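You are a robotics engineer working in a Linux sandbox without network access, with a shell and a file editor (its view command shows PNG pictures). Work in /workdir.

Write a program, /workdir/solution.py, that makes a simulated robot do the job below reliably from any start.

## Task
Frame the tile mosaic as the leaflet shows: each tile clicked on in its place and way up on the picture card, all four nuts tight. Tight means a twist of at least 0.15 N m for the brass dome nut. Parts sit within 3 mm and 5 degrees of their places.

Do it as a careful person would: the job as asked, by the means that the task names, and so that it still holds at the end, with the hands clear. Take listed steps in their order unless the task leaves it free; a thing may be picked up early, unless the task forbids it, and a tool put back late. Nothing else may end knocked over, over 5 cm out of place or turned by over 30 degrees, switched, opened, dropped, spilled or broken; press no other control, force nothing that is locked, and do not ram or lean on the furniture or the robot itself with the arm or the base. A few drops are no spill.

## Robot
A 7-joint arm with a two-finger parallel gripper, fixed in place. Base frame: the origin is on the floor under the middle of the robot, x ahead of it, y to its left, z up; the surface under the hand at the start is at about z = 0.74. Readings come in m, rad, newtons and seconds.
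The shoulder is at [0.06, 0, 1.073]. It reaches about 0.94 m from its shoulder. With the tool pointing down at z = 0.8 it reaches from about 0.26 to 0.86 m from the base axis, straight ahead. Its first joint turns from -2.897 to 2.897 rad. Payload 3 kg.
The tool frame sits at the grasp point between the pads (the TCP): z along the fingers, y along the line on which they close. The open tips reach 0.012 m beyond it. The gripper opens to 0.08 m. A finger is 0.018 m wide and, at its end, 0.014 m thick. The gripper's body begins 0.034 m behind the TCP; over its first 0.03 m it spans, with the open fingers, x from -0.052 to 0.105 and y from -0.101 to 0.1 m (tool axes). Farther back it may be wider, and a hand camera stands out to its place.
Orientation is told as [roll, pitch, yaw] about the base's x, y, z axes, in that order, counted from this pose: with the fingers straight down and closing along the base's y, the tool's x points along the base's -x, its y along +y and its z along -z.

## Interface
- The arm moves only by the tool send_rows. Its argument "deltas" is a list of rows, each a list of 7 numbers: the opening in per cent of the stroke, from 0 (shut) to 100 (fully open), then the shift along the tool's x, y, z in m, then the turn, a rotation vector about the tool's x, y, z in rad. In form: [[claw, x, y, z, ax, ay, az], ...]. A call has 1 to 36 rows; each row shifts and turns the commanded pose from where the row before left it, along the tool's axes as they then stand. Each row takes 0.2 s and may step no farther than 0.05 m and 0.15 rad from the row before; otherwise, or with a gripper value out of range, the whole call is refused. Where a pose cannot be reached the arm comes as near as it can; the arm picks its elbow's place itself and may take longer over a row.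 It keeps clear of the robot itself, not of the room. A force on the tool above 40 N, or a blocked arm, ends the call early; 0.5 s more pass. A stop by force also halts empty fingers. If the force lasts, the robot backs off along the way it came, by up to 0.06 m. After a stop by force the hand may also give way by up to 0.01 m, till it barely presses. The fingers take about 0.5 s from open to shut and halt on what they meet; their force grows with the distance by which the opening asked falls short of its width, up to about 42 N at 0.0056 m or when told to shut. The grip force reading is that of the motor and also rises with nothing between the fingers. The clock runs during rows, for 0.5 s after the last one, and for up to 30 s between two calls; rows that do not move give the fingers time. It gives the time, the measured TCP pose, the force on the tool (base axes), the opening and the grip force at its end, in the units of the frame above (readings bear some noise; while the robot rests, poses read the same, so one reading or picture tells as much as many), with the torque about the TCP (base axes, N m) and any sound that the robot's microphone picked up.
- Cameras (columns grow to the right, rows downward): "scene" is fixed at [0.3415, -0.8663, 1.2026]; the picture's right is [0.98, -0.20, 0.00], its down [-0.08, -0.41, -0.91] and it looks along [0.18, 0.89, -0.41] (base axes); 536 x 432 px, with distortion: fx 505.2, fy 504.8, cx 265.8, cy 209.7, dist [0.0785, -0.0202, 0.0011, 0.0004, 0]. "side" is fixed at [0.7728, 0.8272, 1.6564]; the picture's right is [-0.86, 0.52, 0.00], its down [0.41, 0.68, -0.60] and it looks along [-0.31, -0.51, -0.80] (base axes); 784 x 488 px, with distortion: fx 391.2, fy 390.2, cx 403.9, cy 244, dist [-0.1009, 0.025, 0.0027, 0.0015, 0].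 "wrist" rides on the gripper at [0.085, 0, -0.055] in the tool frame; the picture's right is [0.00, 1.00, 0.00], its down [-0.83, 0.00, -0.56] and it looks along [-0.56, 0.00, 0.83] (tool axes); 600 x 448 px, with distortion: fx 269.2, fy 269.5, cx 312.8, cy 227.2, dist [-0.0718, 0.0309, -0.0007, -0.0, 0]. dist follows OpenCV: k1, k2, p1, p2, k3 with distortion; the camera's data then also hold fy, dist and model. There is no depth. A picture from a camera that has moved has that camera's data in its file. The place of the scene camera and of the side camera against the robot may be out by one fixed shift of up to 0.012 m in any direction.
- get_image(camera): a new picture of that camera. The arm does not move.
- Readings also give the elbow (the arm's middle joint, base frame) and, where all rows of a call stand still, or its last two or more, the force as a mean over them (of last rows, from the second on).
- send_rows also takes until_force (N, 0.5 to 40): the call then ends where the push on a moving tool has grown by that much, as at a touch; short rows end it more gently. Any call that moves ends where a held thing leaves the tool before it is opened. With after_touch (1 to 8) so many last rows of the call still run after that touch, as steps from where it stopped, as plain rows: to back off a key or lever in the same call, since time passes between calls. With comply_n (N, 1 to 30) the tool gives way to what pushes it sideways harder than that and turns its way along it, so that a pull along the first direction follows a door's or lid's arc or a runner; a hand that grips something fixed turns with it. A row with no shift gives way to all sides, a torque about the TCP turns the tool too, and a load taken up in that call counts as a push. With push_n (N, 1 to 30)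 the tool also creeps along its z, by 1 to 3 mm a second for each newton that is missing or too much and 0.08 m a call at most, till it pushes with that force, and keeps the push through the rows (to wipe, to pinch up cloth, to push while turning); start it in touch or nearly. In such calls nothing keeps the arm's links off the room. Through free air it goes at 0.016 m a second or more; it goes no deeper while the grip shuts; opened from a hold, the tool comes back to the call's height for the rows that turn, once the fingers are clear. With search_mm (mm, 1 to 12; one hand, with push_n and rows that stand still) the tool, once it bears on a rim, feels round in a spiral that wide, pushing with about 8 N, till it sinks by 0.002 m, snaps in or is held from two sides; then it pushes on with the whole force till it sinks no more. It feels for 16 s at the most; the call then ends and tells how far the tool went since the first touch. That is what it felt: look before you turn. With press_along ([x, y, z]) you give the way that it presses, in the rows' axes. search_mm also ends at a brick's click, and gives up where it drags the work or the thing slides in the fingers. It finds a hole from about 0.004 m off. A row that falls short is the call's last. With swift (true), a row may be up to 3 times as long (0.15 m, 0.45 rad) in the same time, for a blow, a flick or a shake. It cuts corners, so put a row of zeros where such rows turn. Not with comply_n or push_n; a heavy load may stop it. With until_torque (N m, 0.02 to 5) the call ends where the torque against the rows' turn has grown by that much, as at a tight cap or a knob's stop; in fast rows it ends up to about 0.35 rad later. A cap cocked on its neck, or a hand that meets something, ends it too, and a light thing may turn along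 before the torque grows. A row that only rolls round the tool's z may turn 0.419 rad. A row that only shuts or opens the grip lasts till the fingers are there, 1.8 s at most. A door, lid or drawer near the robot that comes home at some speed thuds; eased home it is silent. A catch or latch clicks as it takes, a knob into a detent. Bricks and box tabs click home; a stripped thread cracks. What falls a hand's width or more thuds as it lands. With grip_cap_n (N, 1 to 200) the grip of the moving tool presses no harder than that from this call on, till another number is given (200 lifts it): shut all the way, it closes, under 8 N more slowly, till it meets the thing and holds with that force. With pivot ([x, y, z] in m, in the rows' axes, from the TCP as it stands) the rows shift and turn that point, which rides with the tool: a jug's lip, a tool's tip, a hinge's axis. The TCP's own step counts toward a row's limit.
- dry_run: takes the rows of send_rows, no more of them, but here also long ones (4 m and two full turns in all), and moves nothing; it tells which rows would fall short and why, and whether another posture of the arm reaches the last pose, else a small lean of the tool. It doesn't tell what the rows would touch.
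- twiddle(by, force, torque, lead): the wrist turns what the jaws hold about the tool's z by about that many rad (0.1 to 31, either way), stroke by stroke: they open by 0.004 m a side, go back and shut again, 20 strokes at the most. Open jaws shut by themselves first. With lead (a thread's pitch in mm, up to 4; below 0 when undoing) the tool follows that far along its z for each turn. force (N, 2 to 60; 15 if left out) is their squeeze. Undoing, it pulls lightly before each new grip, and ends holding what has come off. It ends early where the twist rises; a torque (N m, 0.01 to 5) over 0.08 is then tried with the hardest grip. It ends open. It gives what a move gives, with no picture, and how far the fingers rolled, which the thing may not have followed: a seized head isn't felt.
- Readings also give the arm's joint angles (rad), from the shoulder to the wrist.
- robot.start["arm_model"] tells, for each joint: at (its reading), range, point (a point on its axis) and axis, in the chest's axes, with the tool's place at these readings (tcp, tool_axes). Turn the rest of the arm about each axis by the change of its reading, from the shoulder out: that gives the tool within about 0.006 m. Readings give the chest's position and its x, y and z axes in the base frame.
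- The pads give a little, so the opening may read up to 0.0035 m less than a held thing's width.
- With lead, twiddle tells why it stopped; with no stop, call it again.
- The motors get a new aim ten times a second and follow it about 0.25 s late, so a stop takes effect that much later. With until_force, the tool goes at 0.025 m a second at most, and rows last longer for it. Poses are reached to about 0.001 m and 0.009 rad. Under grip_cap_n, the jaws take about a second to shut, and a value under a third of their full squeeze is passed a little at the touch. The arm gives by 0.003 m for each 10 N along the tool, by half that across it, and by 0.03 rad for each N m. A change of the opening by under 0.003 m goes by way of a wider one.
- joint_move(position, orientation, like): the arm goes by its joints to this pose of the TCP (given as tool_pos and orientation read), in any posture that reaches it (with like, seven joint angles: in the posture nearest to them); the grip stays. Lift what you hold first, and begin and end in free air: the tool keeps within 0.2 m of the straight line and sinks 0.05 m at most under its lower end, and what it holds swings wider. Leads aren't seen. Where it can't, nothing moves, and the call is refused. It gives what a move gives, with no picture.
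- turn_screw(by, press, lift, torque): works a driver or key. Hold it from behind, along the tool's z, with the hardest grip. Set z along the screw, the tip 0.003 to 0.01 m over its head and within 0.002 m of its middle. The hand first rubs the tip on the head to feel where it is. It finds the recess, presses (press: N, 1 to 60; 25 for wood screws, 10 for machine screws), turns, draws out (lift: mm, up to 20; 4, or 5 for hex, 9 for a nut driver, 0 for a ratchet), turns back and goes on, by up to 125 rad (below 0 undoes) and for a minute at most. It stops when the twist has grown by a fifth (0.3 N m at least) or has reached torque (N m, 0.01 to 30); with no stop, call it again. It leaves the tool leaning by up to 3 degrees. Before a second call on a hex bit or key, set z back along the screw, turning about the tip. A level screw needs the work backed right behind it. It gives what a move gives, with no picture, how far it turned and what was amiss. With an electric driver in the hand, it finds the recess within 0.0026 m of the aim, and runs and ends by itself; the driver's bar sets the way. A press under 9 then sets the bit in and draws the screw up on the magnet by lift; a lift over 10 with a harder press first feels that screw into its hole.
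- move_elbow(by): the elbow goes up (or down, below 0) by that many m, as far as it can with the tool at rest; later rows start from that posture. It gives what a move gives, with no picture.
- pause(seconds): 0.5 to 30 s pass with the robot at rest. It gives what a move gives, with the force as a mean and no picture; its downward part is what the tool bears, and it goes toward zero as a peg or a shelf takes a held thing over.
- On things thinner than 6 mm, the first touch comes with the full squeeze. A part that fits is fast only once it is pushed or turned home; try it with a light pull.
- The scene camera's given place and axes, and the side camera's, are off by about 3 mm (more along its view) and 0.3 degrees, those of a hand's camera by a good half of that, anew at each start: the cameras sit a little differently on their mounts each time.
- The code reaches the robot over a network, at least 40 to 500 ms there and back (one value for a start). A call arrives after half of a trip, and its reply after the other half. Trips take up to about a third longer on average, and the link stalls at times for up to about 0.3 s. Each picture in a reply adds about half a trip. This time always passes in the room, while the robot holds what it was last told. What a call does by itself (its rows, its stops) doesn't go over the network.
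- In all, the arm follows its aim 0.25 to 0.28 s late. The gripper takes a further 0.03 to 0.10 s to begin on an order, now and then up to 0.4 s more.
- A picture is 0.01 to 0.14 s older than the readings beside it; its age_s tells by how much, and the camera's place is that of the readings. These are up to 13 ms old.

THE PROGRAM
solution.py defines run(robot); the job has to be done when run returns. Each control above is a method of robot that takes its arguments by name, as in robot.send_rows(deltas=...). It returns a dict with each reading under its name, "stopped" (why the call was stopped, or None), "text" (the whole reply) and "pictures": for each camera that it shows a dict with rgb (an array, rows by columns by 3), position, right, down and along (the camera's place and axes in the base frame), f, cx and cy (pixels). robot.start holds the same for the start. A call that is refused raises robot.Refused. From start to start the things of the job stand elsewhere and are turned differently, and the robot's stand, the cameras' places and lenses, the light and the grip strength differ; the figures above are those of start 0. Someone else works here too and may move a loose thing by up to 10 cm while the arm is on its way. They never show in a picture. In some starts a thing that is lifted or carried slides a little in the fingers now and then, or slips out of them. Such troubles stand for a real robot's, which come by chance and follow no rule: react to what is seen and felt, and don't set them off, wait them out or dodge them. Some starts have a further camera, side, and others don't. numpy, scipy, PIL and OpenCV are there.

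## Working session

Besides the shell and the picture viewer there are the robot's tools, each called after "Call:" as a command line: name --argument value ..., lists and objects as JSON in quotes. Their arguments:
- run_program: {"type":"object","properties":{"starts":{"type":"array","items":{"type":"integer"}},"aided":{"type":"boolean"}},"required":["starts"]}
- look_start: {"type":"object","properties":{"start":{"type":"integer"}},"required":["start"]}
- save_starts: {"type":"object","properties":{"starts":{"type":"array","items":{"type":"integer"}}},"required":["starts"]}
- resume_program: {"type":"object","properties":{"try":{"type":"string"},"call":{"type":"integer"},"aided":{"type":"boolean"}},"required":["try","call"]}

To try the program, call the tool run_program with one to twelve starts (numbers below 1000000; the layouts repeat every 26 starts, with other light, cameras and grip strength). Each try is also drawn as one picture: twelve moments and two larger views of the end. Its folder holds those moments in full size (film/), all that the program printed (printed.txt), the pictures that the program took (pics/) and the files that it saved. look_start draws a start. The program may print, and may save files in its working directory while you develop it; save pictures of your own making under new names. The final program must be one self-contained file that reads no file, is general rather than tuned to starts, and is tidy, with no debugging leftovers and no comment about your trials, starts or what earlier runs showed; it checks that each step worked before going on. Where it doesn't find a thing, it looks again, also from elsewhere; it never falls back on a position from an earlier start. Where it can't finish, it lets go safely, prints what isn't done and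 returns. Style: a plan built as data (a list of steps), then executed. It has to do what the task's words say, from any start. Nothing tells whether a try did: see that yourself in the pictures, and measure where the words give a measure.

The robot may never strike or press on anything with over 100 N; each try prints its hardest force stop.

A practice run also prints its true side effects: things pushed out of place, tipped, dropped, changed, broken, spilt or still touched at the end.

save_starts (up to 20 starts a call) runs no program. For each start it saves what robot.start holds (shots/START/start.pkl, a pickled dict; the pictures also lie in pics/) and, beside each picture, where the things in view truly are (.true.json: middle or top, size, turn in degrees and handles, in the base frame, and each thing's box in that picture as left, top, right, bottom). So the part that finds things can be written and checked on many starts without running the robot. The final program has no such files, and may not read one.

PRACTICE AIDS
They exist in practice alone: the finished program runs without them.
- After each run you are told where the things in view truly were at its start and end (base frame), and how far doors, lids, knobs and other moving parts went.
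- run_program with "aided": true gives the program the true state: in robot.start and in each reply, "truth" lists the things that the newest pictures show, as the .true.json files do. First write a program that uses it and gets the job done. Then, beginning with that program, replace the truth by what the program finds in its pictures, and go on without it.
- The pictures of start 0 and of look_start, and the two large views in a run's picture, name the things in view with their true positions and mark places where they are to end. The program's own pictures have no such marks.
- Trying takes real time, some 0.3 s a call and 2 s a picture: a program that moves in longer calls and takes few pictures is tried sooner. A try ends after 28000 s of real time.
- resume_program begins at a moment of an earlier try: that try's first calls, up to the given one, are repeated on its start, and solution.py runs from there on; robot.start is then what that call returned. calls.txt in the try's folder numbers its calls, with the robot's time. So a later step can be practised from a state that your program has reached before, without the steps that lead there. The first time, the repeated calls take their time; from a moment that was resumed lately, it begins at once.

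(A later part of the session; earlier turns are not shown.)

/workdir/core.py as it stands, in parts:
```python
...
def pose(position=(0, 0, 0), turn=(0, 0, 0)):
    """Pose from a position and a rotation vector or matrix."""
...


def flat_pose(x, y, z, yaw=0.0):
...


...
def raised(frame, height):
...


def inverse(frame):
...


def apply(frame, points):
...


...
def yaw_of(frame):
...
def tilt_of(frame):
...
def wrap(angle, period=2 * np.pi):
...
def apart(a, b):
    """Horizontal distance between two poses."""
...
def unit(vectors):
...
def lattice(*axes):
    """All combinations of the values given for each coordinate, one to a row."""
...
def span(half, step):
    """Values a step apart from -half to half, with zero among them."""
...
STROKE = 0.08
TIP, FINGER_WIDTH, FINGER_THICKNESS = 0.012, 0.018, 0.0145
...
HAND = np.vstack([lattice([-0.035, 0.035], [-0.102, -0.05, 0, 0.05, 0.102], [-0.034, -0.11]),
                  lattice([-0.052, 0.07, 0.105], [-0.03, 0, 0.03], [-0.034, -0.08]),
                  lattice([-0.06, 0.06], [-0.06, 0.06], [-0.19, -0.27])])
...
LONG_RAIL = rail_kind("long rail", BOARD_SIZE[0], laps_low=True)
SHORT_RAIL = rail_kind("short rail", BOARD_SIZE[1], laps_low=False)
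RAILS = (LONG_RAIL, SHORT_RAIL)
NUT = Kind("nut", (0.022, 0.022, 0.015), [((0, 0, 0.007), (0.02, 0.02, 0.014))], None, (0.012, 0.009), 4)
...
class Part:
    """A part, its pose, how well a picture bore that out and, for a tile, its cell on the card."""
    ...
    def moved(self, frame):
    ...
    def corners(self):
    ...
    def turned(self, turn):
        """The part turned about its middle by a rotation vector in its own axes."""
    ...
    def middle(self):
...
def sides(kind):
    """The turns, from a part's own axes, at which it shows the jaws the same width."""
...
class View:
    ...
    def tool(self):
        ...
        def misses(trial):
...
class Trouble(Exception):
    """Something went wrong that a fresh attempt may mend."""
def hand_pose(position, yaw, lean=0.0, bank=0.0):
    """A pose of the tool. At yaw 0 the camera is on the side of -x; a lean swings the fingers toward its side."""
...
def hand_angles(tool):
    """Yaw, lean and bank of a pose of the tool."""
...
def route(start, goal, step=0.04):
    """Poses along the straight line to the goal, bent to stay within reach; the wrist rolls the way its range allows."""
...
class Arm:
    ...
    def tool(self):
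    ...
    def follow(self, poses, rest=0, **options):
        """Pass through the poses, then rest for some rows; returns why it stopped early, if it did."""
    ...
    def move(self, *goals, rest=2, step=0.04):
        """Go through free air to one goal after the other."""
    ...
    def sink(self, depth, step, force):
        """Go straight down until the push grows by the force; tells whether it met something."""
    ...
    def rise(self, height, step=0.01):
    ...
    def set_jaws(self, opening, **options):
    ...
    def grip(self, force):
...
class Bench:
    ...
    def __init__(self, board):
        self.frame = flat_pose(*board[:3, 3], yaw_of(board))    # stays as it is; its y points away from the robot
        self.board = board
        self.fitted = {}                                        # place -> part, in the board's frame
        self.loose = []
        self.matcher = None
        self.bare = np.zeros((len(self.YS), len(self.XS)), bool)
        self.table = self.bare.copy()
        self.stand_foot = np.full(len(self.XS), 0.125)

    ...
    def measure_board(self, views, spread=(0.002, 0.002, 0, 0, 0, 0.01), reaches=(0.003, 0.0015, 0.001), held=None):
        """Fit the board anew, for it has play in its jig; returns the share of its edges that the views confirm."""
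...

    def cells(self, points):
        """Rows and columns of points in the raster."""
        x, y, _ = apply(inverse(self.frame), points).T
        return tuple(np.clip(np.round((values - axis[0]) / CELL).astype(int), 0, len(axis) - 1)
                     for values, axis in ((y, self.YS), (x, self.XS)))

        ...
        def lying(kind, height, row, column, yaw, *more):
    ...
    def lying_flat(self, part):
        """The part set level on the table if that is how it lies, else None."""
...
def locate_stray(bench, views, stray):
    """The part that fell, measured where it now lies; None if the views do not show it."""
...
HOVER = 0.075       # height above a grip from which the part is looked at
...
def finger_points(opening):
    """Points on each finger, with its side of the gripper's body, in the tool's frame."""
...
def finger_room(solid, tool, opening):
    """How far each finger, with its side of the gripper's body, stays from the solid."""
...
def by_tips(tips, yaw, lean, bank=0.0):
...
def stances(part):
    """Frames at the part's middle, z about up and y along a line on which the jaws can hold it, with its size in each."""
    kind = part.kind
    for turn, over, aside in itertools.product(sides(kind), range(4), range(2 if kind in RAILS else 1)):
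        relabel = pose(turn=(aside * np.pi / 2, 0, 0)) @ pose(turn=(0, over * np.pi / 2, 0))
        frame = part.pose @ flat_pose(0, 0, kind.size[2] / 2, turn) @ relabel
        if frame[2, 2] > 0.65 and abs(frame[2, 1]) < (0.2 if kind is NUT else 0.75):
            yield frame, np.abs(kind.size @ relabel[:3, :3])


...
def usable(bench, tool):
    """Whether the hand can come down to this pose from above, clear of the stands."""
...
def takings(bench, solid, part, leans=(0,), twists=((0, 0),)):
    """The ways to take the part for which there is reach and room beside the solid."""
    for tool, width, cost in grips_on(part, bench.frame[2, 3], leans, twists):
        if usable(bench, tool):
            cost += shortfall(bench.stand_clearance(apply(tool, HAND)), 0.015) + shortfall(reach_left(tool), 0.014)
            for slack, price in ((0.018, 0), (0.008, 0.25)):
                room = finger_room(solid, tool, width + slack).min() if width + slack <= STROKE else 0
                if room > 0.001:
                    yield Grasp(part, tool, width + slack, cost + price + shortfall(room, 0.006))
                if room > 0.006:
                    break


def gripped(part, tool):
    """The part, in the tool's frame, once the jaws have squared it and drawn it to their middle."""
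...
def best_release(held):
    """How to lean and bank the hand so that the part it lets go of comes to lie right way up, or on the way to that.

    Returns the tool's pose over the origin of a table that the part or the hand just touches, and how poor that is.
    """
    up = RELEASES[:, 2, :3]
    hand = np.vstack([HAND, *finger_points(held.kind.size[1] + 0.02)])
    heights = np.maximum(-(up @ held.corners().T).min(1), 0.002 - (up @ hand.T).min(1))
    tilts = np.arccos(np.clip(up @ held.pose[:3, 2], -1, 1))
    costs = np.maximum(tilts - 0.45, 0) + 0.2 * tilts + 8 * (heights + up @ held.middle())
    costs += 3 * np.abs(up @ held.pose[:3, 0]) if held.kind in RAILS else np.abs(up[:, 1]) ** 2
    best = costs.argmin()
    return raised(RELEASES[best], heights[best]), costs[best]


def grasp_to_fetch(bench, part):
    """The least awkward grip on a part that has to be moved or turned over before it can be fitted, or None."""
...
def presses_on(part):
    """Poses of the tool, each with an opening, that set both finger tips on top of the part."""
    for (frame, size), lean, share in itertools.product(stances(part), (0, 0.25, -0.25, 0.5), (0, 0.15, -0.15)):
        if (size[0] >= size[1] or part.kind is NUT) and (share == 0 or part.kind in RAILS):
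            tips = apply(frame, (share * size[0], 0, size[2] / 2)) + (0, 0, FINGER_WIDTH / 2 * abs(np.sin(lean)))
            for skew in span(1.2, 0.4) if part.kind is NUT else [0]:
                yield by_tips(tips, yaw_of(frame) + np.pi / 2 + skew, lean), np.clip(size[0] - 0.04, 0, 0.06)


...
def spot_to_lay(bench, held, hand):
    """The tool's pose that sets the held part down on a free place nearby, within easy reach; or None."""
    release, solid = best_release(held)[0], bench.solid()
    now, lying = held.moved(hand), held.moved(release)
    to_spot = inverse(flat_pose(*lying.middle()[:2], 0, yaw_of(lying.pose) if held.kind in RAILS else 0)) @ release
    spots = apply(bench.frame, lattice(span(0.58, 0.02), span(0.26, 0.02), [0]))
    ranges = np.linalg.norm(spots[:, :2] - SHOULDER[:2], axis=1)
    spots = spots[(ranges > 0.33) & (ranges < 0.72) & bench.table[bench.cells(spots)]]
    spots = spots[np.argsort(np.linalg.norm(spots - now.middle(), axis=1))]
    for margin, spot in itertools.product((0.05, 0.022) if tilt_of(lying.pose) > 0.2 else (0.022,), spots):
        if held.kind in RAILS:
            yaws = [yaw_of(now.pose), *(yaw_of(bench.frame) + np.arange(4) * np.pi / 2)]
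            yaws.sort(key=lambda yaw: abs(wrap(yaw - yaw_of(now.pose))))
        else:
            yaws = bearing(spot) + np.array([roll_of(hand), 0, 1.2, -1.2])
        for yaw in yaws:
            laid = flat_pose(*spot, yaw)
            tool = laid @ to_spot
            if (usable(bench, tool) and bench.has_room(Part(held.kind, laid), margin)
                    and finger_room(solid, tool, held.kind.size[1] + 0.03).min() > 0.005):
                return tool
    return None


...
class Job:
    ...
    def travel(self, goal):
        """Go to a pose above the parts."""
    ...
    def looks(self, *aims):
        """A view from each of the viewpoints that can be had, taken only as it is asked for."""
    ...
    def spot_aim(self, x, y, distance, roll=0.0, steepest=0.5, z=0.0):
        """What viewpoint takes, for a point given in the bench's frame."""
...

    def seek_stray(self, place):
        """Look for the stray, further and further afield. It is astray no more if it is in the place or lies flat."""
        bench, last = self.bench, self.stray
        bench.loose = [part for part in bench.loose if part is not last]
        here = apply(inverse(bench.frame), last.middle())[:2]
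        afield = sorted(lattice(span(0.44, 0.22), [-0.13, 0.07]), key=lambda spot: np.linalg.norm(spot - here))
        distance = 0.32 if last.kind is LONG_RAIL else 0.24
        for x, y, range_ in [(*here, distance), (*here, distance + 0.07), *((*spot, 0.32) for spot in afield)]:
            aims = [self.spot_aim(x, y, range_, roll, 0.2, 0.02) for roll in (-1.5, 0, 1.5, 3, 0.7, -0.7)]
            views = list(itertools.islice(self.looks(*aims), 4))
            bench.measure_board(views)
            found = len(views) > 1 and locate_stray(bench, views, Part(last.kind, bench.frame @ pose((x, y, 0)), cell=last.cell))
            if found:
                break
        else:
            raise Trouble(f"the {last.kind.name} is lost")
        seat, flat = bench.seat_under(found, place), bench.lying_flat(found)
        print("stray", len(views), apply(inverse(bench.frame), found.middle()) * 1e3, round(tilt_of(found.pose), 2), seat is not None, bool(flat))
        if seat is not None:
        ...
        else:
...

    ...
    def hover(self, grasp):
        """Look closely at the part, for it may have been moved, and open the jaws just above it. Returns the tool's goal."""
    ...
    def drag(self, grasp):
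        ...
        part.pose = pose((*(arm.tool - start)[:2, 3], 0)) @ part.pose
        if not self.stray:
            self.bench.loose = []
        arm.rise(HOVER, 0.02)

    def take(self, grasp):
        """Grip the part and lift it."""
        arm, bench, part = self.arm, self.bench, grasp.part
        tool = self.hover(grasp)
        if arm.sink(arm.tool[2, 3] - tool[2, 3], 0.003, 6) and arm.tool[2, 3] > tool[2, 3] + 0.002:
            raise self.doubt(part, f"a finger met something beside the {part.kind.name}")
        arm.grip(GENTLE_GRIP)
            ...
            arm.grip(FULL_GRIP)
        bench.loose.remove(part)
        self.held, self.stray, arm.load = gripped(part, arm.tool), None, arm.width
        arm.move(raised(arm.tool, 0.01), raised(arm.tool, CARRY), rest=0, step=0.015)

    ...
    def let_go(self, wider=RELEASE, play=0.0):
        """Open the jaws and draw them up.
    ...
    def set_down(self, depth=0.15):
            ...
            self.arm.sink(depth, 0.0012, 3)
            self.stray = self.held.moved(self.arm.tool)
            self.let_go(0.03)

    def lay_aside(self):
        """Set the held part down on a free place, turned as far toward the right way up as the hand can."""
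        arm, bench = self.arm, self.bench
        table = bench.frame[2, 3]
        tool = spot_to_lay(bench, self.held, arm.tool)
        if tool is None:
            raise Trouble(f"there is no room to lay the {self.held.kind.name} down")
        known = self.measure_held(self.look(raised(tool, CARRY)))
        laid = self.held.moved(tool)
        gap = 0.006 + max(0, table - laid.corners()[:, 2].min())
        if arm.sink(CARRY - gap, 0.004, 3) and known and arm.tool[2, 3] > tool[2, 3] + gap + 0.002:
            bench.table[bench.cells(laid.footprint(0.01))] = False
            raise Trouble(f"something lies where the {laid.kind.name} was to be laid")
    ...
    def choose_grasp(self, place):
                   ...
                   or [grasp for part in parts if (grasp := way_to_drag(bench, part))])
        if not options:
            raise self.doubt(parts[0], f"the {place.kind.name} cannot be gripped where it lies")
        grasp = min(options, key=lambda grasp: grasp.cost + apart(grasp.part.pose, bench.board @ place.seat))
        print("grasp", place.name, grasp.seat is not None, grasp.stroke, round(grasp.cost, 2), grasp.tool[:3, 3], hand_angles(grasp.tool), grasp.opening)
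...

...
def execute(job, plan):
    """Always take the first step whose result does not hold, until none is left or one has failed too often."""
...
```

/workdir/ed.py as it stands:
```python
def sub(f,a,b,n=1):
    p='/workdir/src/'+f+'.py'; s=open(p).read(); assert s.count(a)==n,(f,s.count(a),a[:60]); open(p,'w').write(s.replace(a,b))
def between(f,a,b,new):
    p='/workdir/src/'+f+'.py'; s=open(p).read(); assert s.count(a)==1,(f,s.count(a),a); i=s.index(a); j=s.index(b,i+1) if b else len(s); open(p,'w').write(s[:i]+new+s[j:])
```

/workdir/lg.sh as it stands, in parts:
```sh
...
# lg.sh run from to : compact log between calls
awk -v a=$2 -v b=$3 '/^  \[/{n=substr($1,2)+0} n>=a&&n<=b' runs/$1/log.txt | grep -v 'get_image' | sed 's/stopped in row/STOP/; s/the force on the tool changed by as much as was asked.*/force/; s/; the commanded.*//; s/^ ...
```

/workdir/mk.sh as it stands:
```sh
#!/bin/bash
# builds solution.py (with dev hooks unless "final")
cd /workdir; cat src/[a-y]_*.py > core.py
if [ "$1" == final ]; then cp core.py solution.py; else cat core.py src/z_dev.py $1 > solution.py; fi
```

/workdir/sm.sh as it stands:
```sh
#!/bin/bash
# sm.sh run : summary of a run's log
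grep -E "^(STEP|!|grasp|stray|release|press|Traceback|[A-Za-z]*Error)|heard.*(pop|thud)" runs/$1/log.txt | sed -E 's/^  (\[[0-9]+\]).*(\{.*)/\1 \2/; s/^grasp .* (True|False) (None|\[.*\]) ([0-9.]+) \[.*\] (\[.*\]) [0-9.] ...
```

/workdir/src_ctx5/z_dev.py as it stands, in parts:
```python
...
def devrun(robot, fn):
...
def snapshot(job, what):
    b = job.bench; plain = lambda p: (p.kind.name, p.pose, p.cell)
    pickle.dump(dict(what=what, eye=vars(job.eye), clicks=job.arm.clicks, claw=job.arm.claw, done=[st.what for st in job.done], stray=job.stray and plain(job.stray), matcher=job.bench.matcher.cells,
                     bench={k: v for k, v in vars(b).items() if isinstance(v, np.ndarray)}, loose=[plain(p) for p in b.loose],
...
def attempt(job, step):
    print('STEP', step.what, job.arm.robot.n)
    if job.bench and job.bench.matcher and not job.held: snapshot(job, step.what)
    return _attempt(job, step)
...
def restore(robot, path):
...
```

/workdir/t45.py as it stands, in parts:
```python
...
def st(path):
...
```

```bash
cd /workdir; python - <<'E'
from ed import *
between('f_grasp','''    for turn, over, aside in itertools.product(sides(kind)''','''        frame = part.pose @ flat_pose(0, 0, kind.size[2] / 2, turn)''','''    for turn, over in itertools.product(sides(kind), np.arange(4) * np.pi / 2):
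        relabel = pose(turn=(over, 0, 0) if kind in RAILS else (0, over, 0))
''')
sub('f_grasp','''            tips = apply(frame, (share * size[0], 0, size[2] / 2)) + (0, 0, FINGER_WIDTH / 2 * abs(np.sin(lean)))
            for skew in span(1.2, 0.4) if part.kind is NUT else [0]:
                yield by_tips(tips, yaw_of(frame) + np.pi / 2 + skew, lean), np.clip(size[0] - 0.04, 0, 0.06)
''','''            top, lowest_edge = apply(frame, (share * size[0], 0, size[2] / 2)), (np.sign(lean) * FINGER_WIDTH / 2, 0, 0)
            for skew in span(1.2, 0.4) if part.kind is NUT else [0]:
                yield by_tips(top, yaw_of(frame) + np.pi / 2 + skew, lean) @ pose(lowest_edge), np.clip(size[0] - 0.04, 0, 0.06)
''')
between('f_grasp','''    hand = np.vstack([HAND, *finger_points(held.kind.size[1] + 0.02)])''','''    best = costs.argmin()''','''    rail = held.kind in RAILS
    hand = np.vstack([HAND, *finger_points(held.kind.size[1] + (0.004 if rail else 0.02))])
    touching = -(up @ held.corners().T).min(1)
    heights = np.maximum(touching, 0.002 - (up @ hand.T).min(1))
    tilts = np.arccos(np.clip(up @ held.pose[:3, 2], -1, 1))
    costs = np.maximum(tilts - 0.45, 0) + 0.2 * tilts + 8 * (heights + up @ held.middle())
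    costs += 3 * np.abs(up @ held.pose[:3, 0]) + 100 * (heights - touching) if rail else np.abs(up[:, 1]) ** 2
''')
sub('f_grasp','''    for margin, spot in itertools.product((0.05, 0.022) if tilt_of(lying.pose) > 0.2 else (0.022,), spots):''',
'''    for margin, spot in itertools.product((0.045, 0.022) if tilt_of(lying.pose) > 0.2 else (0.022,), spots):''')
sub('f_grasp','''finger_room(solid, tool, held.kind.size[1] + 0.03).min() > 0.005):''','''finger_room(solid, tool, held.kind.size[1] + 0.03).min() > margin - 0.017):''')
sub('f_grasp','''        if usable(bench, tool):
            cost +=''','''        if usable(bench, tool) and not any(apart(tool, miss) < 0.03 and abs(tool[:3, 1] @ miss[:3, 1]) > 0.95
                                           for miss in bench.misses):
            cost +=''')
sub('e_bench','''        self.matcher = None
''','''        self.misses = []                                        # poses of the tool at which a part could not be taken
        self.matcher = None
''')
sub('e_bench','''    def cells(self, points):''','''    def spot_of(self, part):
        return apply(inverse(self.frame), part.middle())[:2]

    def cells(self, points):''')
between('g_job','    def seek_stray(self, place):','''        seat, flat = bench.seat_under''','''    def search(self, part, spot, distance):
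        """The part as it shows from all round a spot in the bench's frame, or None."""
        bench = self.bench
        aims = [self.spot_aim(*spot, distance, roll, 0.2, 0.02) for roll in (-1.5, 0, 1.5, 3, 0.7, -0.7)]
        views = list(itertools.islice(self.looks(*aims), 4))
        if len(views) < 2:
            return None
        bench.measure_board(views)
        return locate_stray(bench, views, Part(part.kind, bench.frame @ pose((*spot, 0)), cell=part.cell))

    def find_again(self, part):
        """Strike a part off the loose ones and look for it, from where it was last known and then further afield."""
        bench = self.bench
        bench.loose = [other for other in bench.loose if other is not part]
        here, close = bench.spot_of(part), 0.32 if part.kind is LONG_RAIL else 0.24
        afield = sorted(lattice(span(0.44, 0.22), [-0.13, 0.07]), key=lambda spot: np.linalg.norm(spot - here))
        for spot, distance in [(here, close), (here, close + 0.07), *((spot, 0.32) for spot in afield)]:
            found = self.search(part, spot, distance)
            if found and np.linalg.norm(bench.spot_of(found) - spot) > 0.06:
                found = self.search(part, bench.spot_of(found), close) or found
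            if found:
                return found
        raise Trouble(f"the {part.kind.name} is lost")

    def seek_stray(self, place):
        """Look for the stray. It is astray no more if it is in the place or lies flat on the table."""
        bench = self.bench
        found = self.find_again(self.stray)
''')
sub('g_job','print("stray", len(views), ','print("stray", round(found.quality, 2), ')
sub('g_job','''        if not self.stray:
            self.bench.loose = []
        arm.rise(HOVER, 0.02)
''','''        arm.rise(HOVER, 0.02)
        if part is not self.stray:
            found = self.find_again(part)
            self.bench.loose.append(self.bench.lying_flat(found) or found)
''')
sub('g_job','''        tool = self.hover(grasp)
        if arm.sink(''','''        tool = self.hover(grasp)
        bench.misses.append(tool)
        if arm.sink(''')
sub('g_job','''        bench.loose.remove(part)
''','''        bench.loose.remove(part)
        bench.misses.clear()
''')
sub('g_job','''        if not options:
''','''        if not options:
            bench.misses.clear()
''')
sub('g_job','''            self.stray = self.held.moved(self.arm.tool)
            self.let_go(0.03)
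''','''            self.stray = self.held.moved(self.arm.tool)
            if self.held.kind in RAILS and tilt_of(self.stray.pose) > 0.7:
                self.tip_over()
            else:
                self.let_go(0.03)

    def tip_over(self):
        """Let go of a rail that stands on an edge, and push it on over that edge with the finger behind it."""
        arm = self.arm
        sweep = pose(-0.024 * unit(arm.tool[:3, 2] * (1, 1, 0)) + (0, 0, 0.005))
        self.held = arm.load = None
        arm.set_jaws(arm.width + 0.005)
        arm.follow(route(arm.tool, sweep @ arm.tool, 0.003), until_force=8)
        arm.rise(HOVER)
''')
E
./mk.sh; python - <<'E'
from t45 import *
eye,b,places,s=st('runs/021_start117/state_420.pkz')
k,p,c=s['stray']; part=Part(SHORT_RAIL,p); b.loose.append(part)
for lean in (.5,-.25):
    for t,o in presses_on(part):
        if abs(hand_angles(t)[1]-lean)<.01:
            P=apply(t,[(-.009,0,TIP),(.009,0,TIP)]); print(lean,apply(inverse(part.pose),P[P[:,2].argmin()]).round(4)); break
for q in (part,part.turned((np.pi/2,0,0))):
    q=q.moved(pose((0,0,b.frame[2,3]-q.corners()[:,2].min()))); b.loose[-1]=q
    g=grasp_to_fetch(b,q); h=gripped(q,g.tool); b.loose.pop(); tool=spot_to_lay(b,h,g.tool); b.loose.append(q)
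    print(tilt_of(q.pose),hand_angles(g.tool),h.middle(),hand_angles(tool),tilt_of(tool@h.pose),h.moved(tool).corners()[:,2].min()-b.frame[2,3])
E
cat > ex25.py <<'E'
def fn(robot):
    import glob
    job,plan=restore(robot,STATE); stop=[s.what for s in plan].index(STOP)
    execute(job,plan[:stop])
def run(robot): devrun(robot,fn)
E
```

```text
0.5 [0.    0.011 0.01 ]
-0.25 [0.    0.011 0.01 ]
1.5895094001623515 [0.86697696 0.         0.01871307] [1.31157718e-05 0.00000000e+00 1.59999785e-02] [ 0.86875218  0.         -0.55      ] 1.0207963267948963 0.0
3.1225945124904273 [8.66976960e-01 2.22044605e-16 1.87130734e-02] [ 9.83682885e-06 -4.49283345e-33  1.49999839e-02] [ 0.86875218  0.         -0.55      ] 2.591583885585015 0.0
```

```bash
cd /workdir; cat > rs.sh <<'E'
#!/bin/bash
# rs.sh run call "stop step" : build a solution that resumes from a state
cat > ex25.py <<F
def fn(robot):
    job,plan=restore(robot,'/workdir/runs/$1/state_$2.pkz'); names=[s.what for s in plan]
    execute(job,plan[:names.index('$3') if '$3' in names else None])
def run(robot): devrun(robot,fn)
F
./mk.sh ex25.py
E
chmod +x rs.sh; ./rs.sh 021_start117 420 "put on the bottom left nut"
```

```text
(no output)
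```

Call:
resume_program --try "021_start117" --call 420 --aided true

```text
start 117: the program ran to its end; ended at 1123 s after 55 calls; force stops 0; side effects: none; picture: runs/022_start117/film.png
truly, at the start (base frame, m): long frame rail middle [0.375, 0.219, 0.75], turned -44.0 degrees; short frame rail middle [0.321, 0.555, 0.75], turned 19.0 degrees; long frame rail middle [0.438, 0.223, 0.75], turned -45.0 degrees; short frame rail middle [0.726, 0.156, 0.75], turned 44.0 degrees; brass dome nut middle [0.187, 0.376, 0.747], turned -108.0 degrees; brass dome nut middle [0.227, 0.447, 0.747], turned 101.0 degrees; brass dome nut middle [0.542, -0.013, 0.747], turned 75.0 degrees; brass dome nut middle [0.837, 0.248, 0.747], turned 68.0 degrees; red poured tile middle [0.849, -0.078, 0.746], turned 118.0 degrees; orange poured tile middle [0.318, 0.72, 0.746], turned 90.0 degrees; yellow poured tile middle [0.672, -0.002, 0.746], turned -94.0 degrees; green poured tile middle [0.129, 0.485, 0.746], turned -22.0 degrees; teal poured tile middle [0.2, 0.627, 0.746], turned 127.0 degrees; purple poured tile middle [0.864, 0.046, 0.746], turned -152.0 degrees; pink poured tile middle [0.05, 0.561, 0.746], turned 134.0 degrees; white poured tile middle [0.833, 0.168, 0.746], turned -123.0 degrees
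truly, at the end (base frame, m): long frame rail middle [0.573, 0.432, 0.762], turned -45.0 degrees; short frame rail middle [0.383, 0.502, 0.762], turned 45.0 degrees; long frame rail middle [0.452, 0.312, 0.762], turned -45.0 degrees; short frame rail middle [0.642, 0.242, 0.762], turned -135.0 degrees; brass dome nut middle [0.187, 0.376, 0.747], turned -108.0 degrees; brass dome nut middle [0.227, 0.447, 0.747], turned 101.0 degrees; brass dome nut middle [0.542, -0.013, 0.747], turned 75.0 degrees; brass dome nut middle [0.837, 0.248, 0.747], turned 68.0 degrees; red poured tile middle [0.442, 0.489, 0.764], turned -45.0 degrees; orange poured tile middle [0.489, 0.442, 0.764], turned -45.0 degrees; yellow poured tile middle [0.536, 0.395, 0.764], turned -46.0 degrees; green poured tile middle [0.582, 0.348, 0.764], turned -46.0 degrees; teal poured tile middle [0.629, 0.302, 0.764], turned -45.0 degrees; purple poured tile middle [0.396, 0.442, 0.764], turned -45.0 degrees; pink poured tile middle [0.442, 0.395, 0.764], turned -45.0 degrees; white poured tile middle [0.489, 0.349, 0.764], turned -45.0 degrees
! The mosaic is framed.
```

```bash
cd /workdir; ./sm.sh 022_start117; grep -E "until_force=(3|8)|TILT" runs/022_start117/log.txt | uniq | sed 's/stopped in row/STOP/; s/the force on the tool changed.*//' | cut -c1-210; ./rs.sh 021_start110 227 "lay the left rail"
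```

```text
STEP lay the right rail 0
stray 0.81 [327.0714 -18.496 11.4318] 1.58 False False
 g False None 0.25 [0.8673 0. 0.0102]
stray 0.94 [350.2521 -20.6736 10.2228] 0.02 False True
 g True None 0.66 [0.8647 0. 0. ]
release 0.01151356421879773 0.0192
! The mosaic is framed.
  TILT short frame rail [0.73, 0.126, 0.751] -130.0 90
  TILT short frame rail [0.753, 0.102, 0.818] -130.0 57
  [21] send until_force=3 n=14 claw=0.0 sum=[ 0.2 28.7 47. ] | t 1047.3 [0.7475, 0.1071, 0.7774] [-0.55, -0.003, 0.869] F [1.1, -0.2, -0.4] M [0.01, 0.02, 0.0] w 0.0193  
  [22] send until_force=3 n=14 claw=0.0 sum=[ 0.   8.5 13.9] | t 1050.0 [0.7473, 0.1072, 0.7688] [-0.548, -0.003, 0.871] F [0.1, 0.0, -0.3] M [-0.02, 0.02, 0.02] w 0.0193 STOP 10: 
  [24] send until_force=8 n=9 claw=24.3 sum=[  0.2  17.9 -16.8] | t 1053.5 [0.7287, 0.1225, 0.7746] [-0.55, -0.003, 0.869] F [0.7, -1.6, 0.6] M [-0.02, 0.02, 0.02] w 0.024  
```

Call:
resume_program --try "021_start110" --call 227 --aided true

```text
start 110: the program ran to its end; ended at 460 s after 0 calls; force stops 0; side effects: none; picture: runs/023_start110/film.png
truly, at the start (base frame, m): long frame rail middle [0.421, 0.173, 0.75], turned -91.0 degrees; short frame rail middle [0.645, 0.372, 0.75], turned -180.0 degrees; long frame rail middle [0.484, 0.172, 0.75], turned 93.0 degrees; short frame rail middle [0.521, -0.404, 0.75], turned 15.0 degrees; brass dome nut middle [0.568, 0.433, 0.747], turned 94.0 degrees; brass dome nut middle [0.663, 0.523, 0.747], turned -14.0 degrees; brass dome nut middle [0.403, -0.174, 0.747], turned 119.0 degrees; brass dome nut middle [0.751, -0.184, 0.747], turned -131.0 degrees; red poured tile middle [0.767, -0.102, 0.746], turned -139.0 degrees; orange poured tile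 middle [0.73, 0.444, 0.746], turned -30.0 degrees; yellow poured tile middle [0.634, -0.126, 0.746], turned -167.0 degrees; green poured tile middle [0.437, 0.599, 0.746], turned -113.0 degrees; teal poured tile middle [0.55, 0.61, 0.746], turned 134.0 degrees; purple poured tile middle [0.714, -0.29, 0.746], turned -71.0 degrees; pink poured tile middle [0.501, 0.502, 0.746], turned -19.0 degrees; white poured tile middle [0.544, -0.28, 0.746], turned 137.0 degrees
truly, at the end (base frame, m): long frame rail middle [0.505, 0.165, 0.756], turned -88.0 degrees; short frame rail middle [0.645, 0.372, 0.75], turned -180.0 degrees; long frame rail middle [0.479, 0.172, 0.75], turned 92.0 degrees; short frame rail middle [0.521, -0.404, 0.75], turned 15.0 degrees; brass dome nut middle [0.568, 0.433, 0.747], turned 94.0 degrees; brass dome nut middle [0.663, 0.523, 0.747], turned -14.0 degrees; brass dome nut middle [0.403, -0.174, 0.747], turned 119.0 degrees; brass dome nut middle [0.751, -0.184, 0.747], turned -131.0 degrees; red poured tile middle [0.658, 0.282, 0.764], turned -90.0 degrees; orange poured tile middle [0.658, 0.216, 0.764], turned -90.0 degrees; yellow poured tile middle [0.658, 0.15, 0.764], turned -90.0 degrees; green poured tile middle [0.658, 0.084, 0.764], turned -90.0 degrees; teal poured tile middle [0.658, 0.018, 0.764], turned -90.0 degrees; purple poured tile middle [0.592, 0.282, 0.764], turned -90.0 degrees; pink poured tile middle [0.592, 0.216, 0.764], turned -90.0 degrees; white poured tile middle [0.592, 0.15, 0.764], turned -90.0 degrees
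d_plan(); vars(job.eye).update(s['eye'])
                    ~~~~~~~~~^^^^^^
    binary_file = GzipFile(filename, gz_mode, compresslevel)
    fileobj = self.myfileobj = builtins.open(filename, mode or 'rb')
                               ~~~~~~~~~~~~~^^^^^^^^^^^^^^^^^^^^^^^^
FileNotFoundError: [Errno 2] No such file or directory: '/workdir/runs/021_start110/state_227.pkz'
```

```bash
cd /workdir; python - <<'E'
from ed import *
sub('z_dev',"""    if job.bench and job.bench.matcher and not job.held: snapshot(job, step.what)""","""    if job.bench and job.bench.matcher and not job.arm.load: snapshot(job, step.what)""")
sub('z_dev',"stray=job.stray and plain(job.stray)","stray=plain(job.held.moved(job.arm.tool)) if job.held else job.stray and plain(job.stray)")
E
sed -i '3i [ -f runs/$1/state_$2.pkz ] || { echo NO STATE; ls runs/$1/*.pkz; exit 1; }' rs.sh; ls runs/021_start110/*.pkz | xargs -n1 basename | tr '\n' ' '
cat > ex25.py <<'F'
def fn(robot):
    job,plan=restore(robot,'/workdir/runs/021_start110/state_217.pkz'); names=[s.what for s in plan]
    b=job.bench; job.stray=min((p for p in b.loose if p.kind is LONG_RAIL),key=lambda p:p.pose[0,3]); b.loose.remove(job.stray); job.stray=job.stray.moved(pose((.06,0,0)))
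    execute(job,plan[:names.index('lay the left rail')])
def run(robot): devrun(robot,fn)
F
./mk.sh ex25.py
```

```text
state_106.pkz state_120.pkz state_136.pkz state_14.pkz state_151.pkz state_172.pkz state_20.pkz state_212.pkz state_217.pkz state_259.pkz state_274.pkz state_289.pkz state_306.pkz state_321.pkz state_36.pkz state_61.pkz state_76.pkz state_90.pkz 
```

Call:
resume_program --try "021_start110" --call 227 --aided true

```text
start 110: the program ran to its end; ended at 3736 s after 1315 calls; force stops 0; side effects: none; picture: runs/024_start110/film.png
truly, at the start (base frame, m): long frame rail middle [0.421, 0.173, 0.75], turned -91.0 degrees; short frame rail middle [0.645, 0.372, 0.75], turned -180.0 degrees; long frame rail middle [0.484, 0.172, 0.75], turned 93.0 degrees; short frame rail middle [0.521, -0.404, 0.75], turned 15.0 degrees; brass dome nut middle [0.568, 0.433, 0.747], turned 94.0 degrees; brass dome nut middle [0.663, 0.523, 0.747], turned -14.0 degrees; brass dome nut middle [0.403, -0.174, 0.747], turned 119.0 degrees; brass dome nut middle [0.751, -0.184, 0.747], turned -131.0 degrees; red poured tile middle [0.767, -0.102, 0.746], turned -139.0 degrees; orange poured tile middle [0.73, 0.444, 0.746], turned -30.0 degrees; yellow poured tile middle [0.634, -0.126, 0.746], turned -167.0 degrees; green poured tile middle [0.437, 0.599, 0.746], turned -113.0 degrees; teal poured tile middle [0.55, 0.61, 0.746], turned 134.0 degrees; purple poured tile middle [0.714, -0.29, 0.746], turned -71.0 degrees; pink poured tile middle [0.501, 0.502, 0.746], turned -19.0 degrees; white poured tile middle [0.544, -0.28, 0.746], turned 137.0 degrees
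truly, at the end (base frame, m): long frame rail middle [0.54, 0.15, 0.762], turned 90.0 degrees; short frame rail middle [0.645, 0.372, 0.75], turned -180.0 degrees; long frame rail middle [0.71, 0.15, 0.762], turned 90.0 degrees; short frame rail middle [0.522, -0.413, 0.75], turned 8.0 degrees; brass dome nut middle [0.568, 0.433, 0.747], turned 94.0 degrees; brass dome nut middle [0.663, 0.523, 0.747], turned -14.0 degrees; brass dome nut middle [0.403, -0.174, 0.747], turned 119.0 degrees; brass dome nut middle [0.751, -0.184, 0.747], turned -131.0 degrees; red poured tile middle [0.658, 0.282, 0.764], turned -90.0 degrees; orange poured tile middle [0.658, 0.216, 0.764], turned -90.0 degrees; yellow poured tile middle [0.658, 0.15, 0.764], turned -90.0 degrees; green poured tile middle [0.658, 0.084, 0.764], turned -90.0 degrees; teal poured tile middle [0.658, 0.018, 0.764], turned -90.0 degrees; purple poured tile middle [0.592, 0.282, 0.764], turned -90.0 degrees; pink poured tile middle [0.592, 0.216, 0.764], turned -90.0 degrees; white poured tile middle [0.592, 0.15, 0.764], turned -90.0 degrees
! lay the top rail: the long rail does not come to lie so that it can be fitted
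! lay the top rail: the long rail does not come to lie so that it can be fitted
! lay the top rail: the long rail does not come to lie so that it can be fitted
! lay the top rail: the long rail does not come to lie so that it can be fitted
! lay the top rail: the long rail does not come to lie so that it can be fitted
! lay the top rail: the long rail does not come to lie so that it can be fitted
! The mosaic is framed.
```

```bash
cd /workdir; ./sm.sh 024_start110 | head -44;  ./sm.sh 024_start110 | tail -22
```

```text
STEP lay the top rail 0
stray 0.88 [ -15.577 -120.1516 16.6222] 1.96 False False
 g False [-0.0231 0.0096 0. ] 0.03 [0.0549 0.25 0. ]
stray 0.96 [ -15.0176 -131.8361 10.2754] 3.12 False False
 g False [-0.0177 0.0177 0. ] 0.03 [0.0404 0. 0. ]
stray 0.96 [ -14.8695 -131.4266 10.16 ] 3.13 False False
 g False [-0. -0.025 0. ] 0.03 [0.0425 0. 0. ]
stray 0.96 [ -14.9278 -131.4281 10.3252] 3.13 False False
 g False [-0. -0.025 0. ] 0.03 [0.0408 0. 0. ]
stray 0.96 [ -14.9326 -131.5591 10.1465] 3.13 False False
 g False [-0. -0.025 0. ] 0.03 [0.0408 0. 0. ]
stray 0.95 [ -15.0934 -131.4298 10.2097] 3.13 False False
 g False None 0.99 [-1.5298 0. 0.011 ]
stray 0.9 [252.6495 -59.3356 10.6458] 3.14 False False
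 g False None 0.24 [-0.0076 0. 0.0028]
stray 0.9 [252.9078 -58.3173 10.8034] 3.14 False False
 g False None 0.24 [-0.0067 0. 0.0006]
! lay the top rail: the long rail does not come to lie so that it can be fitted
STEP lay the top rail 202
stray 0.86 [407.2067 -51.2183 10.622 ] 3.13 False False
 g False None 0.25 [-0.0068 0. 0.007 ]
stray 0.82 [392.8987 -52.0914 10.942 ] 3.12 False False
 g False None 0.26 [-0.0053 0. 0.0205]
stray 0.83 [392.9079 -56.491 10.9703] 3.12 False False
 g False None 0.26 [-0.0069 0. 0.0218]
stray 0.82 [407.3388 -59.0872 10.7661] 3.13 False False
 g False None 0.25 [-0.0073 0. 0.0074]
stray 0.83 [400.6235 -59.8504 10.7153] 3.13 False False
 g False None 0.26 [-0.0019 0. 0.0158]
stray 0.83 [393.031 -58.8951 11.2436] 3.12 False False
 g False None 0.26 [-0.0062 0. 0.0246]
stray 0.84 [392.3412 -57.2511 10.7886] 3.12 False False
 g False None 0.26 [-0.007 0. 0.0249]
stray 0.84 [393.2795 -58.7599 10.7954] 3.12 False False
 g False None 0.26 [-0.0046 -0. 0.0215]
! lay the top rail: the long rail does not come to lie so that it can be fitted
STEP lay the top rail 404
stray 0.81 [408.7894 -58.0812 10.848 ] 3.13 False False
 g False None 0.25 [-0.0033 0. 0.0071]
stray 0.82 [403.0497 -57.5077 10.8562] 3.13 False False
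 g False None 0.25 [0.0307 0. 0.009 ]
stray 0.83 [408.1514 -59.6338 10.6962] 3.14 False False
 g False None 0.24 [0.0324 0. 0.0041]
stray 0.83 [407.1152 -58.7506 10.6125] 3.14 False False
 g False None 0.26 [0.0668 0. 0.015 ]
stray 0.84 [408.1113 -58.5876 10.4242] 3.14 False False
 g False None 0.24 [0.0693 0. 0.0025]
stray 0.83 [393.5873 -59.644 10.7274] 3.13 False False
 g False None 0.26 [ 0.0669 -0. 0.0159]
stray 0.82 [393.8703 -57.0727 10.7501] 3.12 False False
 g False None 0.26 [0.0708 0. 0.0169]
stray 0.93 [387.8916 -74.598 11.9146] 1.59 False False
 g False None 0.26 [0.0758 0. 0.0195]
! lay the top rail: the long rail does not come to lie so that it can be fitted
STEP lay the top rail 1217
stray 0.91 [402.3931 -58.8938 11.7541] 1.58 False False
 g False None 0.25 [0.0801 0. 0.008 ]
stray 0.91 [400.5318 -58.6757 11.9407] 1.58 False False
 g False None 0.25 [0.0814 0. 0.009 ]
stray 0.96 [389.2748 -59.3204 10.8372] 0.02 False True
 g True None 0.61 [1.6126 0. 0. ]
release 0.010976337923784676 0.0289
STEP lay the bottom rail 1294
 g True None 0.85 [0.0835 0. 0. ]
release 0.010698832571280136 0.0292
! The mosaic is framed.
```

```bash
cd /workdir; grep -B3 -A1 "until_force=8" runs/024_start110/log.txt | grep -E "^  \[" | sed 's/stopped in row/STOP/; s/the force on the tool changed.*//; s/send //; s/, / /g' | cut -c1-170 | sed -n '1,10p;16,25p'; grep -E "^held" runs/024_start110/log.txt | head -6; grep "push_n=5" runs/024_start110/log.txt | cut -c1-200;  grep "TILT" runs/024_start110/log.txt | uniq | sed -n 1,12p
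```

```text
  [148] until_force=3 n=14 claw=0.0 sum=[  0.1 -28.4  45.9] | t 885.0 [0.5651 -0.1181 0.7758] [0.555 -0.002 -0.008] F [0.1 0.1 -0.9] M [-0.01 -0.01 -0.01] w 0.0215  
  [149] until_force=3 n=14 claw=0.0 sum=[ 0.  -8.6 13.9] | t 887.6 [0.5652 -0.1177 0.7675] [0.555 -0.002 -0.008] F [0.9 -0.2 -0.8] M [-0.05 0.01 0.04] w 0.0215 STOP 10: 
  [150] n=1 claw=26.5 sum=[0. 0. 0.] | t 888.6 [0.5652 -0.1178 0.7676] [0.555 -0.002 -0.005] F [-0.07 0.16 0.16] M [0.01 0.02 -0.02] w 0.0264  
  [151] until_force=8 n=9 claw=26.5 sum=[  0.1 -17.8 -16.9] | t 891.0 [0.5653 -0.1417 0.7728] [0.555 -0.002 -0.005] F [-0.2 0.1 0.3] M [0.02 -0.02 -0.02] w 0.0264  
  [152] n=8 claw=26.5 sum=[ -0.1  39.5 -63.7] | t 893.2 [0.5649 -0.1423 0.8478] [0.553 -0.002 -0.005] F [0.5 0.1 -0.5] M [0.01 -0.01 -0.02] w 0.0264  
  [173] until_force=3 n=14 claw=0.0 sum=[  0.  -28.5  46.4] | t 950.8 [0.5661 -0.1181 0.7756] [0.548 0.0 -0.01] F [-0.3 0.2 -2.0] M [0.04 -0.01 0.03] w 0.0213  
  [174] until_force=3 n=13 claw=0.0 sum=[ 0.  -8.1 13.3] | t 953.3 [0.5664 -0.1177 0.7671] [0.548 -0.003 -0.01] F [-1.2 0.5 0.5] M [0.04 -0.12 -0.02] w 0.0213 STOP 10: 
  [175] n=1 claw=26.3 sum=[0. 0. 0.] | t 954.3 [0.5665 -0.1177 0.7671] [0.55 0.005 -0.009] F [-0.28 0.0 0.07] M [0.02 -0.03 -0.01] w 0.0263  
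  [176] until_force=8 n=9 claw=26.3 sum=[  0.2 -17.8 -16.8] | t 956.7 [0.5659 -0.142 0.7721] [0.55 0.005 -0.009] F [-0.8 -0.3 0.5] M [-0.01 0.02 -0.04] w 0.0263  
  [177] n=8 claw=26.3 sum=[  0.4  39.2 -63.9] | t 958.9 [0.5655 -0.1418 0.8471] [0.55 0.005 -0.011] F [-0.7 -0.2 0.0] M [-0.01 -0.06 0.0] w 0.0263  
  [223] until_force=3 n=14 claw=0.0 sum=[  0.1 -28.6  46.6] | t 1077.5 [0.5649 -0.2581 0.7757] [0.55 -0.002 -0.009] F [-0.6 0.3 -1.2] M [0.0 0.0 -0.02] w 0.0213  
  [224] until_force=3 n=14 claw=0.0 sum=[ 0.  -8.6 14. ] | t 1079.8 [0.5655 -0.2578 0.7675] [0.55 0.0 -0.009] F [0.5 0.3 0.0] M [0.03 0.1 0.07] w 0.0213 STOP 9: 
  [225] n=1 claw=26.3 sum=[0. 0. 0.] | t 1080.8 [0.5655 -0.2577 0.7675] [0.55 0.0 -0.009] F [-0.39 0.01 0.11] M [-0.02 -0.01 0.03] w 0.0264  
  [226] until_force=8 n=9 claw=26.3 sum=[ -0.  -17.8 -16.8] | t 1083.2 [0.5653 -0.2823 0.7734] [0.55 0.0 -0.009] F [1.0 0.0 0.2] M [0.01 -0.02 -0.04] w 0.0264  
  [227] n=8 claw=26.3 sum=[  0.   39.2 -63.9] | t 1085.4 [0.5639 -0.2819 0.8485] [0.55 0.002 -0.009] F [0.3 0.2 -0.1] M [0.0 0.03 -0.03] w 0.0264  
  [249] until_force=3 n=14 claw=0.0 sum=[ -0.1 -28.7  46.4] | t 1139.9 [0.5646 -0.2583 0.7761] [0.553 0.002 -0.007] F [0.4 -0.6 -0.9] M [-0.01 0.0 0.02] w 0.0214  
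  [250] until_force=3 n=14 claw=0.0 sum=[-0.  -8.7 14.1] | t 1142.3 [0.5649 -0.2578 0.7677] [0.553 0.0 -0.007] F [-0.2 0.4 0.9] M [0.0 -0.23 -0.01] w 0.0214 STOP 9: 
  [251] n=1 claw=26.4 sum=[0. 0. 0.] | t 1143.3 [0.5649 -0.2578 0.7677] [0.553 0.0 -0.007] F [-0.02 -0.03 -0.08] M [-0.02 0.01 0.02] w 0.0266  
  [252] until_force=8 n=9 claw=26.4 sum=[ -0.  -17.8 -16.9] | t 1145.7 [0.5638 -0.2828 0.773] [0.553 0.0 -0.007] F [0.6 0.1 -0.1] M [0.01 0.0 -0.02] w 0.0266  
  [253] n=8 claw=26.4 sum=[  0.   39.4 -63.8] | t 1147.9 [0.5635 -0.2827 0.8479] [0.553 0.0 -0.007] F [0.4 -0.2 -1.0] M [-0.01 -0.04 0.0] w 0.0266  
held long rail [0.0054 0.1516 1.068 ] [-0.0036  5.3177  3.2961] 0.98 0.98
held long rail [0.0099 0.1543 1.2404] [-0.0029  1.4042  3.1922] 0.98 0.98
held long rail [0.0035 0.1763 1.3372] [-0.0043  1.9968  2.8014] 0.99 0.99
held long rail [0.0064 0.1455 1.2081] [-0.0055  2.5102 -0.795 ] 0.96 0.96
held long rail [0.0047 0.1498 1.4025] [-0.0039  0.5604  2.0461] 0.99 0.99
held long rail [0.0066 0.164  1.5822] [-0.0041  1.3783  2.1901] 1.0 1.0
  [15] send push_n=5 n=7 claw=60.0 sum=[21.9 10.6  5.7] | t 505.1 [0.4516, 0.181, 0.774] [0.0, 0.251, 0.043] F [0.1, -0.4, 2.8] M [0.04, -0.04, -0.01] w 0.06  
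  [40] send push_n=5 n=7 claw=60.0 sum=[17.  18.4 -0. ] | t 577.5 [0.4517, 0.1944, 0.7721] [0.0, -0.004, 0.042] F [1.3, -1.7, 5.0] M [-0.02, 0.05, 0.04] w 0.0598  
  [65] send push_n=5 n=7 claw=60.0 sum=[  1. -25.  -0.] | t 649.2 [0.4521, 0.1693, 0.7722] [0.0, -0.002, 0.04] F [-0.7, -0.1, 5.7] M [-0.01, 0.04, 0.05] w 0.0599  
  [91] send push_n=5 n=7 claw=60.0 sum=[  0.9 -25.    0. ] | t 722.5 [0.4523, 0.147, 0.7721] [0.0, 0.0, 0.038] F [-1.1, 0.8, 2.5] M [-0.06, 0.01, 0.04] w 0.0596  
  [116] send push_n=5 n=7 claw=60.0 sum=[  1.1 -25.   -0. ] | t 793.6 [0.4531, 0.1264, 0.7722] [0.0, -0.003, 0.044] F [0.3, 1.0, 3.2] M [0.03, 0.03, 0.04] w 0.0599  
  TILT long frame rail [0.505, 0.165, 0.756] -88.0 113
  TILT long frame rail [0.494, 0.165, 0.75] -88.0 180
  TILT long frame rail [0.565, -0.11, 0.816] -1.0 148
  TILT long frame rail [0.565, -0.103, 0.75] -1.0 180
  TILT long frame rail [0.566, -0.11, 0.816] -1.0 148
  TILT long frame rail [0.566, -0.103, 0.75] 0.0 180
  TILT long frame rail [0.566, -0.251, 0.816] 0.0 149
  TILT long frame rail [0.566, -0.257, 0.75] 0.0 180
  TILT long frame rail [0.558, -0.249, 0.817] 0.0 149
  TILT long frame rail [0.558, -0.243, 0.75] 0.0 180
  TILT long frame rail [0.553, -0.25, 0.816] 0.0 149
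  TILT long frame rail [0.553, -0.243, 0.75] 0.0 180
```

```bash
cd /workdir; cat > ex26.py <<'F'
def fn(robot):
    job,plan=restore(robot,'/workdir/runs/024_start110/state_202.pkz'); arm,b=job.arm,job.bench; table=b.frame[2,3]
    at=np.array([.566,-.16,table])
    def truth():
        arm.claw=100.; job.travel(hand_pose(at+(0.03,0,.13),0,0.3))
        T=[t for t in robot.get_image(camera='wrist')['truth'] if 'long' in t['name']]
        return min(T,key=lambda t:np.linalg.norm(t['centre']-at))
    t=truth()
    V=[(.011,.0033,0,[(8,4.5),(24,5)]),(.009,.0033,0,[(8,4),(24,4.5)]),(.009,.0033,1,[(2,0),(10,4),(26,4.5)]),(.007,.0033,1,[(2,0),(10,3),(26,3)]),
       (.011,.0033,0,[(10,8),(24,9)]),(.009,.0033,0,[(24,3)]),(.011,.0033,1,[(2,0),(10,5),(26,6)])]
    for depth,op,sim,path in V:
        res=[]
        for rep in range(4):
            side=45<t['tilt']<135; w,h=(.02,.022) if side else (.022,.02); yaw=wrap(np.radians(t['yaw']),np.pi)
            tool=by_tips((*t['centre'][:2],table+h-depth),yaw,0)
            arm.claw=50.; job.travel(raised(tool,.03)); arm.sink(arm.tool[2,3]-tool[2,3],.003,6); arm.grip(24); arm.grip(200); arm.rise(.03)
            bank=np.arctan2(h-depth+.012+.034,.102-w/2)-.02
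            rel=hand_pose((0,0,0),0,0,bank); low=(h-depth+TIP)*np.cos(bank)+w/2*np.sin(bank)
            goal=flat_pose(.566,-.16,table+low,0)@rel
            arm.move(raised(goal,.03),raised(goal,.006)); arm.sink(.014,.0012,3)
            ahead=-unit(arm.tool[:3,2]*(1,1,0))
            if sim: arm.claw=100*(arm.width+op)/STROKE
            else: arm.set_jaws(arm.width+op)
            P=[pose(f/1e3*ahead+(0,0,u/1e3))@arm.tool for f,u in path]
            arm.follow([p for a,c in zip([arm.tool]+P,P) for p in route(a,c,.003)],until_force=8); arm.rise(.05)
            t2=truth(); res.append(('side' if side else 'flat',abs(t2['tilt']-t['tilt'])>45,round(t2['centre'][1]*1e3+160))); t=t2
        print('!',depth,op,sim,path,round(bank,2),res)
def run(robot): devrun(robot,fn)
F
./mk.sh ex26.py
```

```text
(no output)
```

Call:
resume_program --try "024_start110" --call 429 --aided true

```text
start 110: the program ran to its end; ended at 1048 s after 14 calls; force stops 0; side effects: none; picture: runs/025_start110/film.png
truly, at the start (base frame, m): long frame rail middle [0.421, 0.173, 0.75], turned -91.0 degrees; short frame rail middle [0.645, 0.372, 0.75], turned -180.0 degrees; long frame rail middle [0.484, 0.172, 0.75], turned 93.0 degrees; short frame rail middle [0.521, -0.404, 0.75], turned 15.0 degrees; brass dome nut middle [0.568, 0.433, 0.747], turned 94.0 degrees; brass dome nut middle [0.663, 0.523, 0.747], turned -14.0 degrees; brass dome nut middle [0.403, -0.174, 0.747], turned 119.0 degrees; brass dome nut middle [0.751, -0.184, 0.747], turned -131.0 degrees; red poured tile middle [0.767, -0.102, 0.746], turned -139.0 degrees; orange poured tile middle [0.73, 0.444, 0.746], turned -30.0 degrees; yellow poured tile middle [0.634, -0.126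, 0.746], turned -167.0 degrees; green poured tile middle [0.437, 0.599, 0.746], turned -113.0 degrees; teal poured tile middle [0.55, 0.61, 0.746], turned 134.0 degrees; purple poured tile middle [0.714, -0.29, 0.746], turned -71.0 degrees; pink poured tile middle [0.501, 0.502, 0.746], turned -19.0 degrees; white poured tile middle [0.544, -0.28, 0.746], turned 137.0 degrees
truly, at the end (base frame, m): 
Traceback (most recent call last):
  File "solution.py", line 1973, in devrun
    try: fn(Rec(robot))
         ~~^^^^^^^^^^^^
  File "solution.py", line 2028, in fn
    t2=truth(); res.append(('side' if side else 'flat',abs(t2['tilt']-t['tilt'])>45,round(t2['centre'][1]*1e3+160))); t=t2
  File "solution.py", line 2009, in truth
    return min(T,key=lambda t:np.linalg.norm(t['centre']-at))
ValueError: min() iterable argument is empty
```

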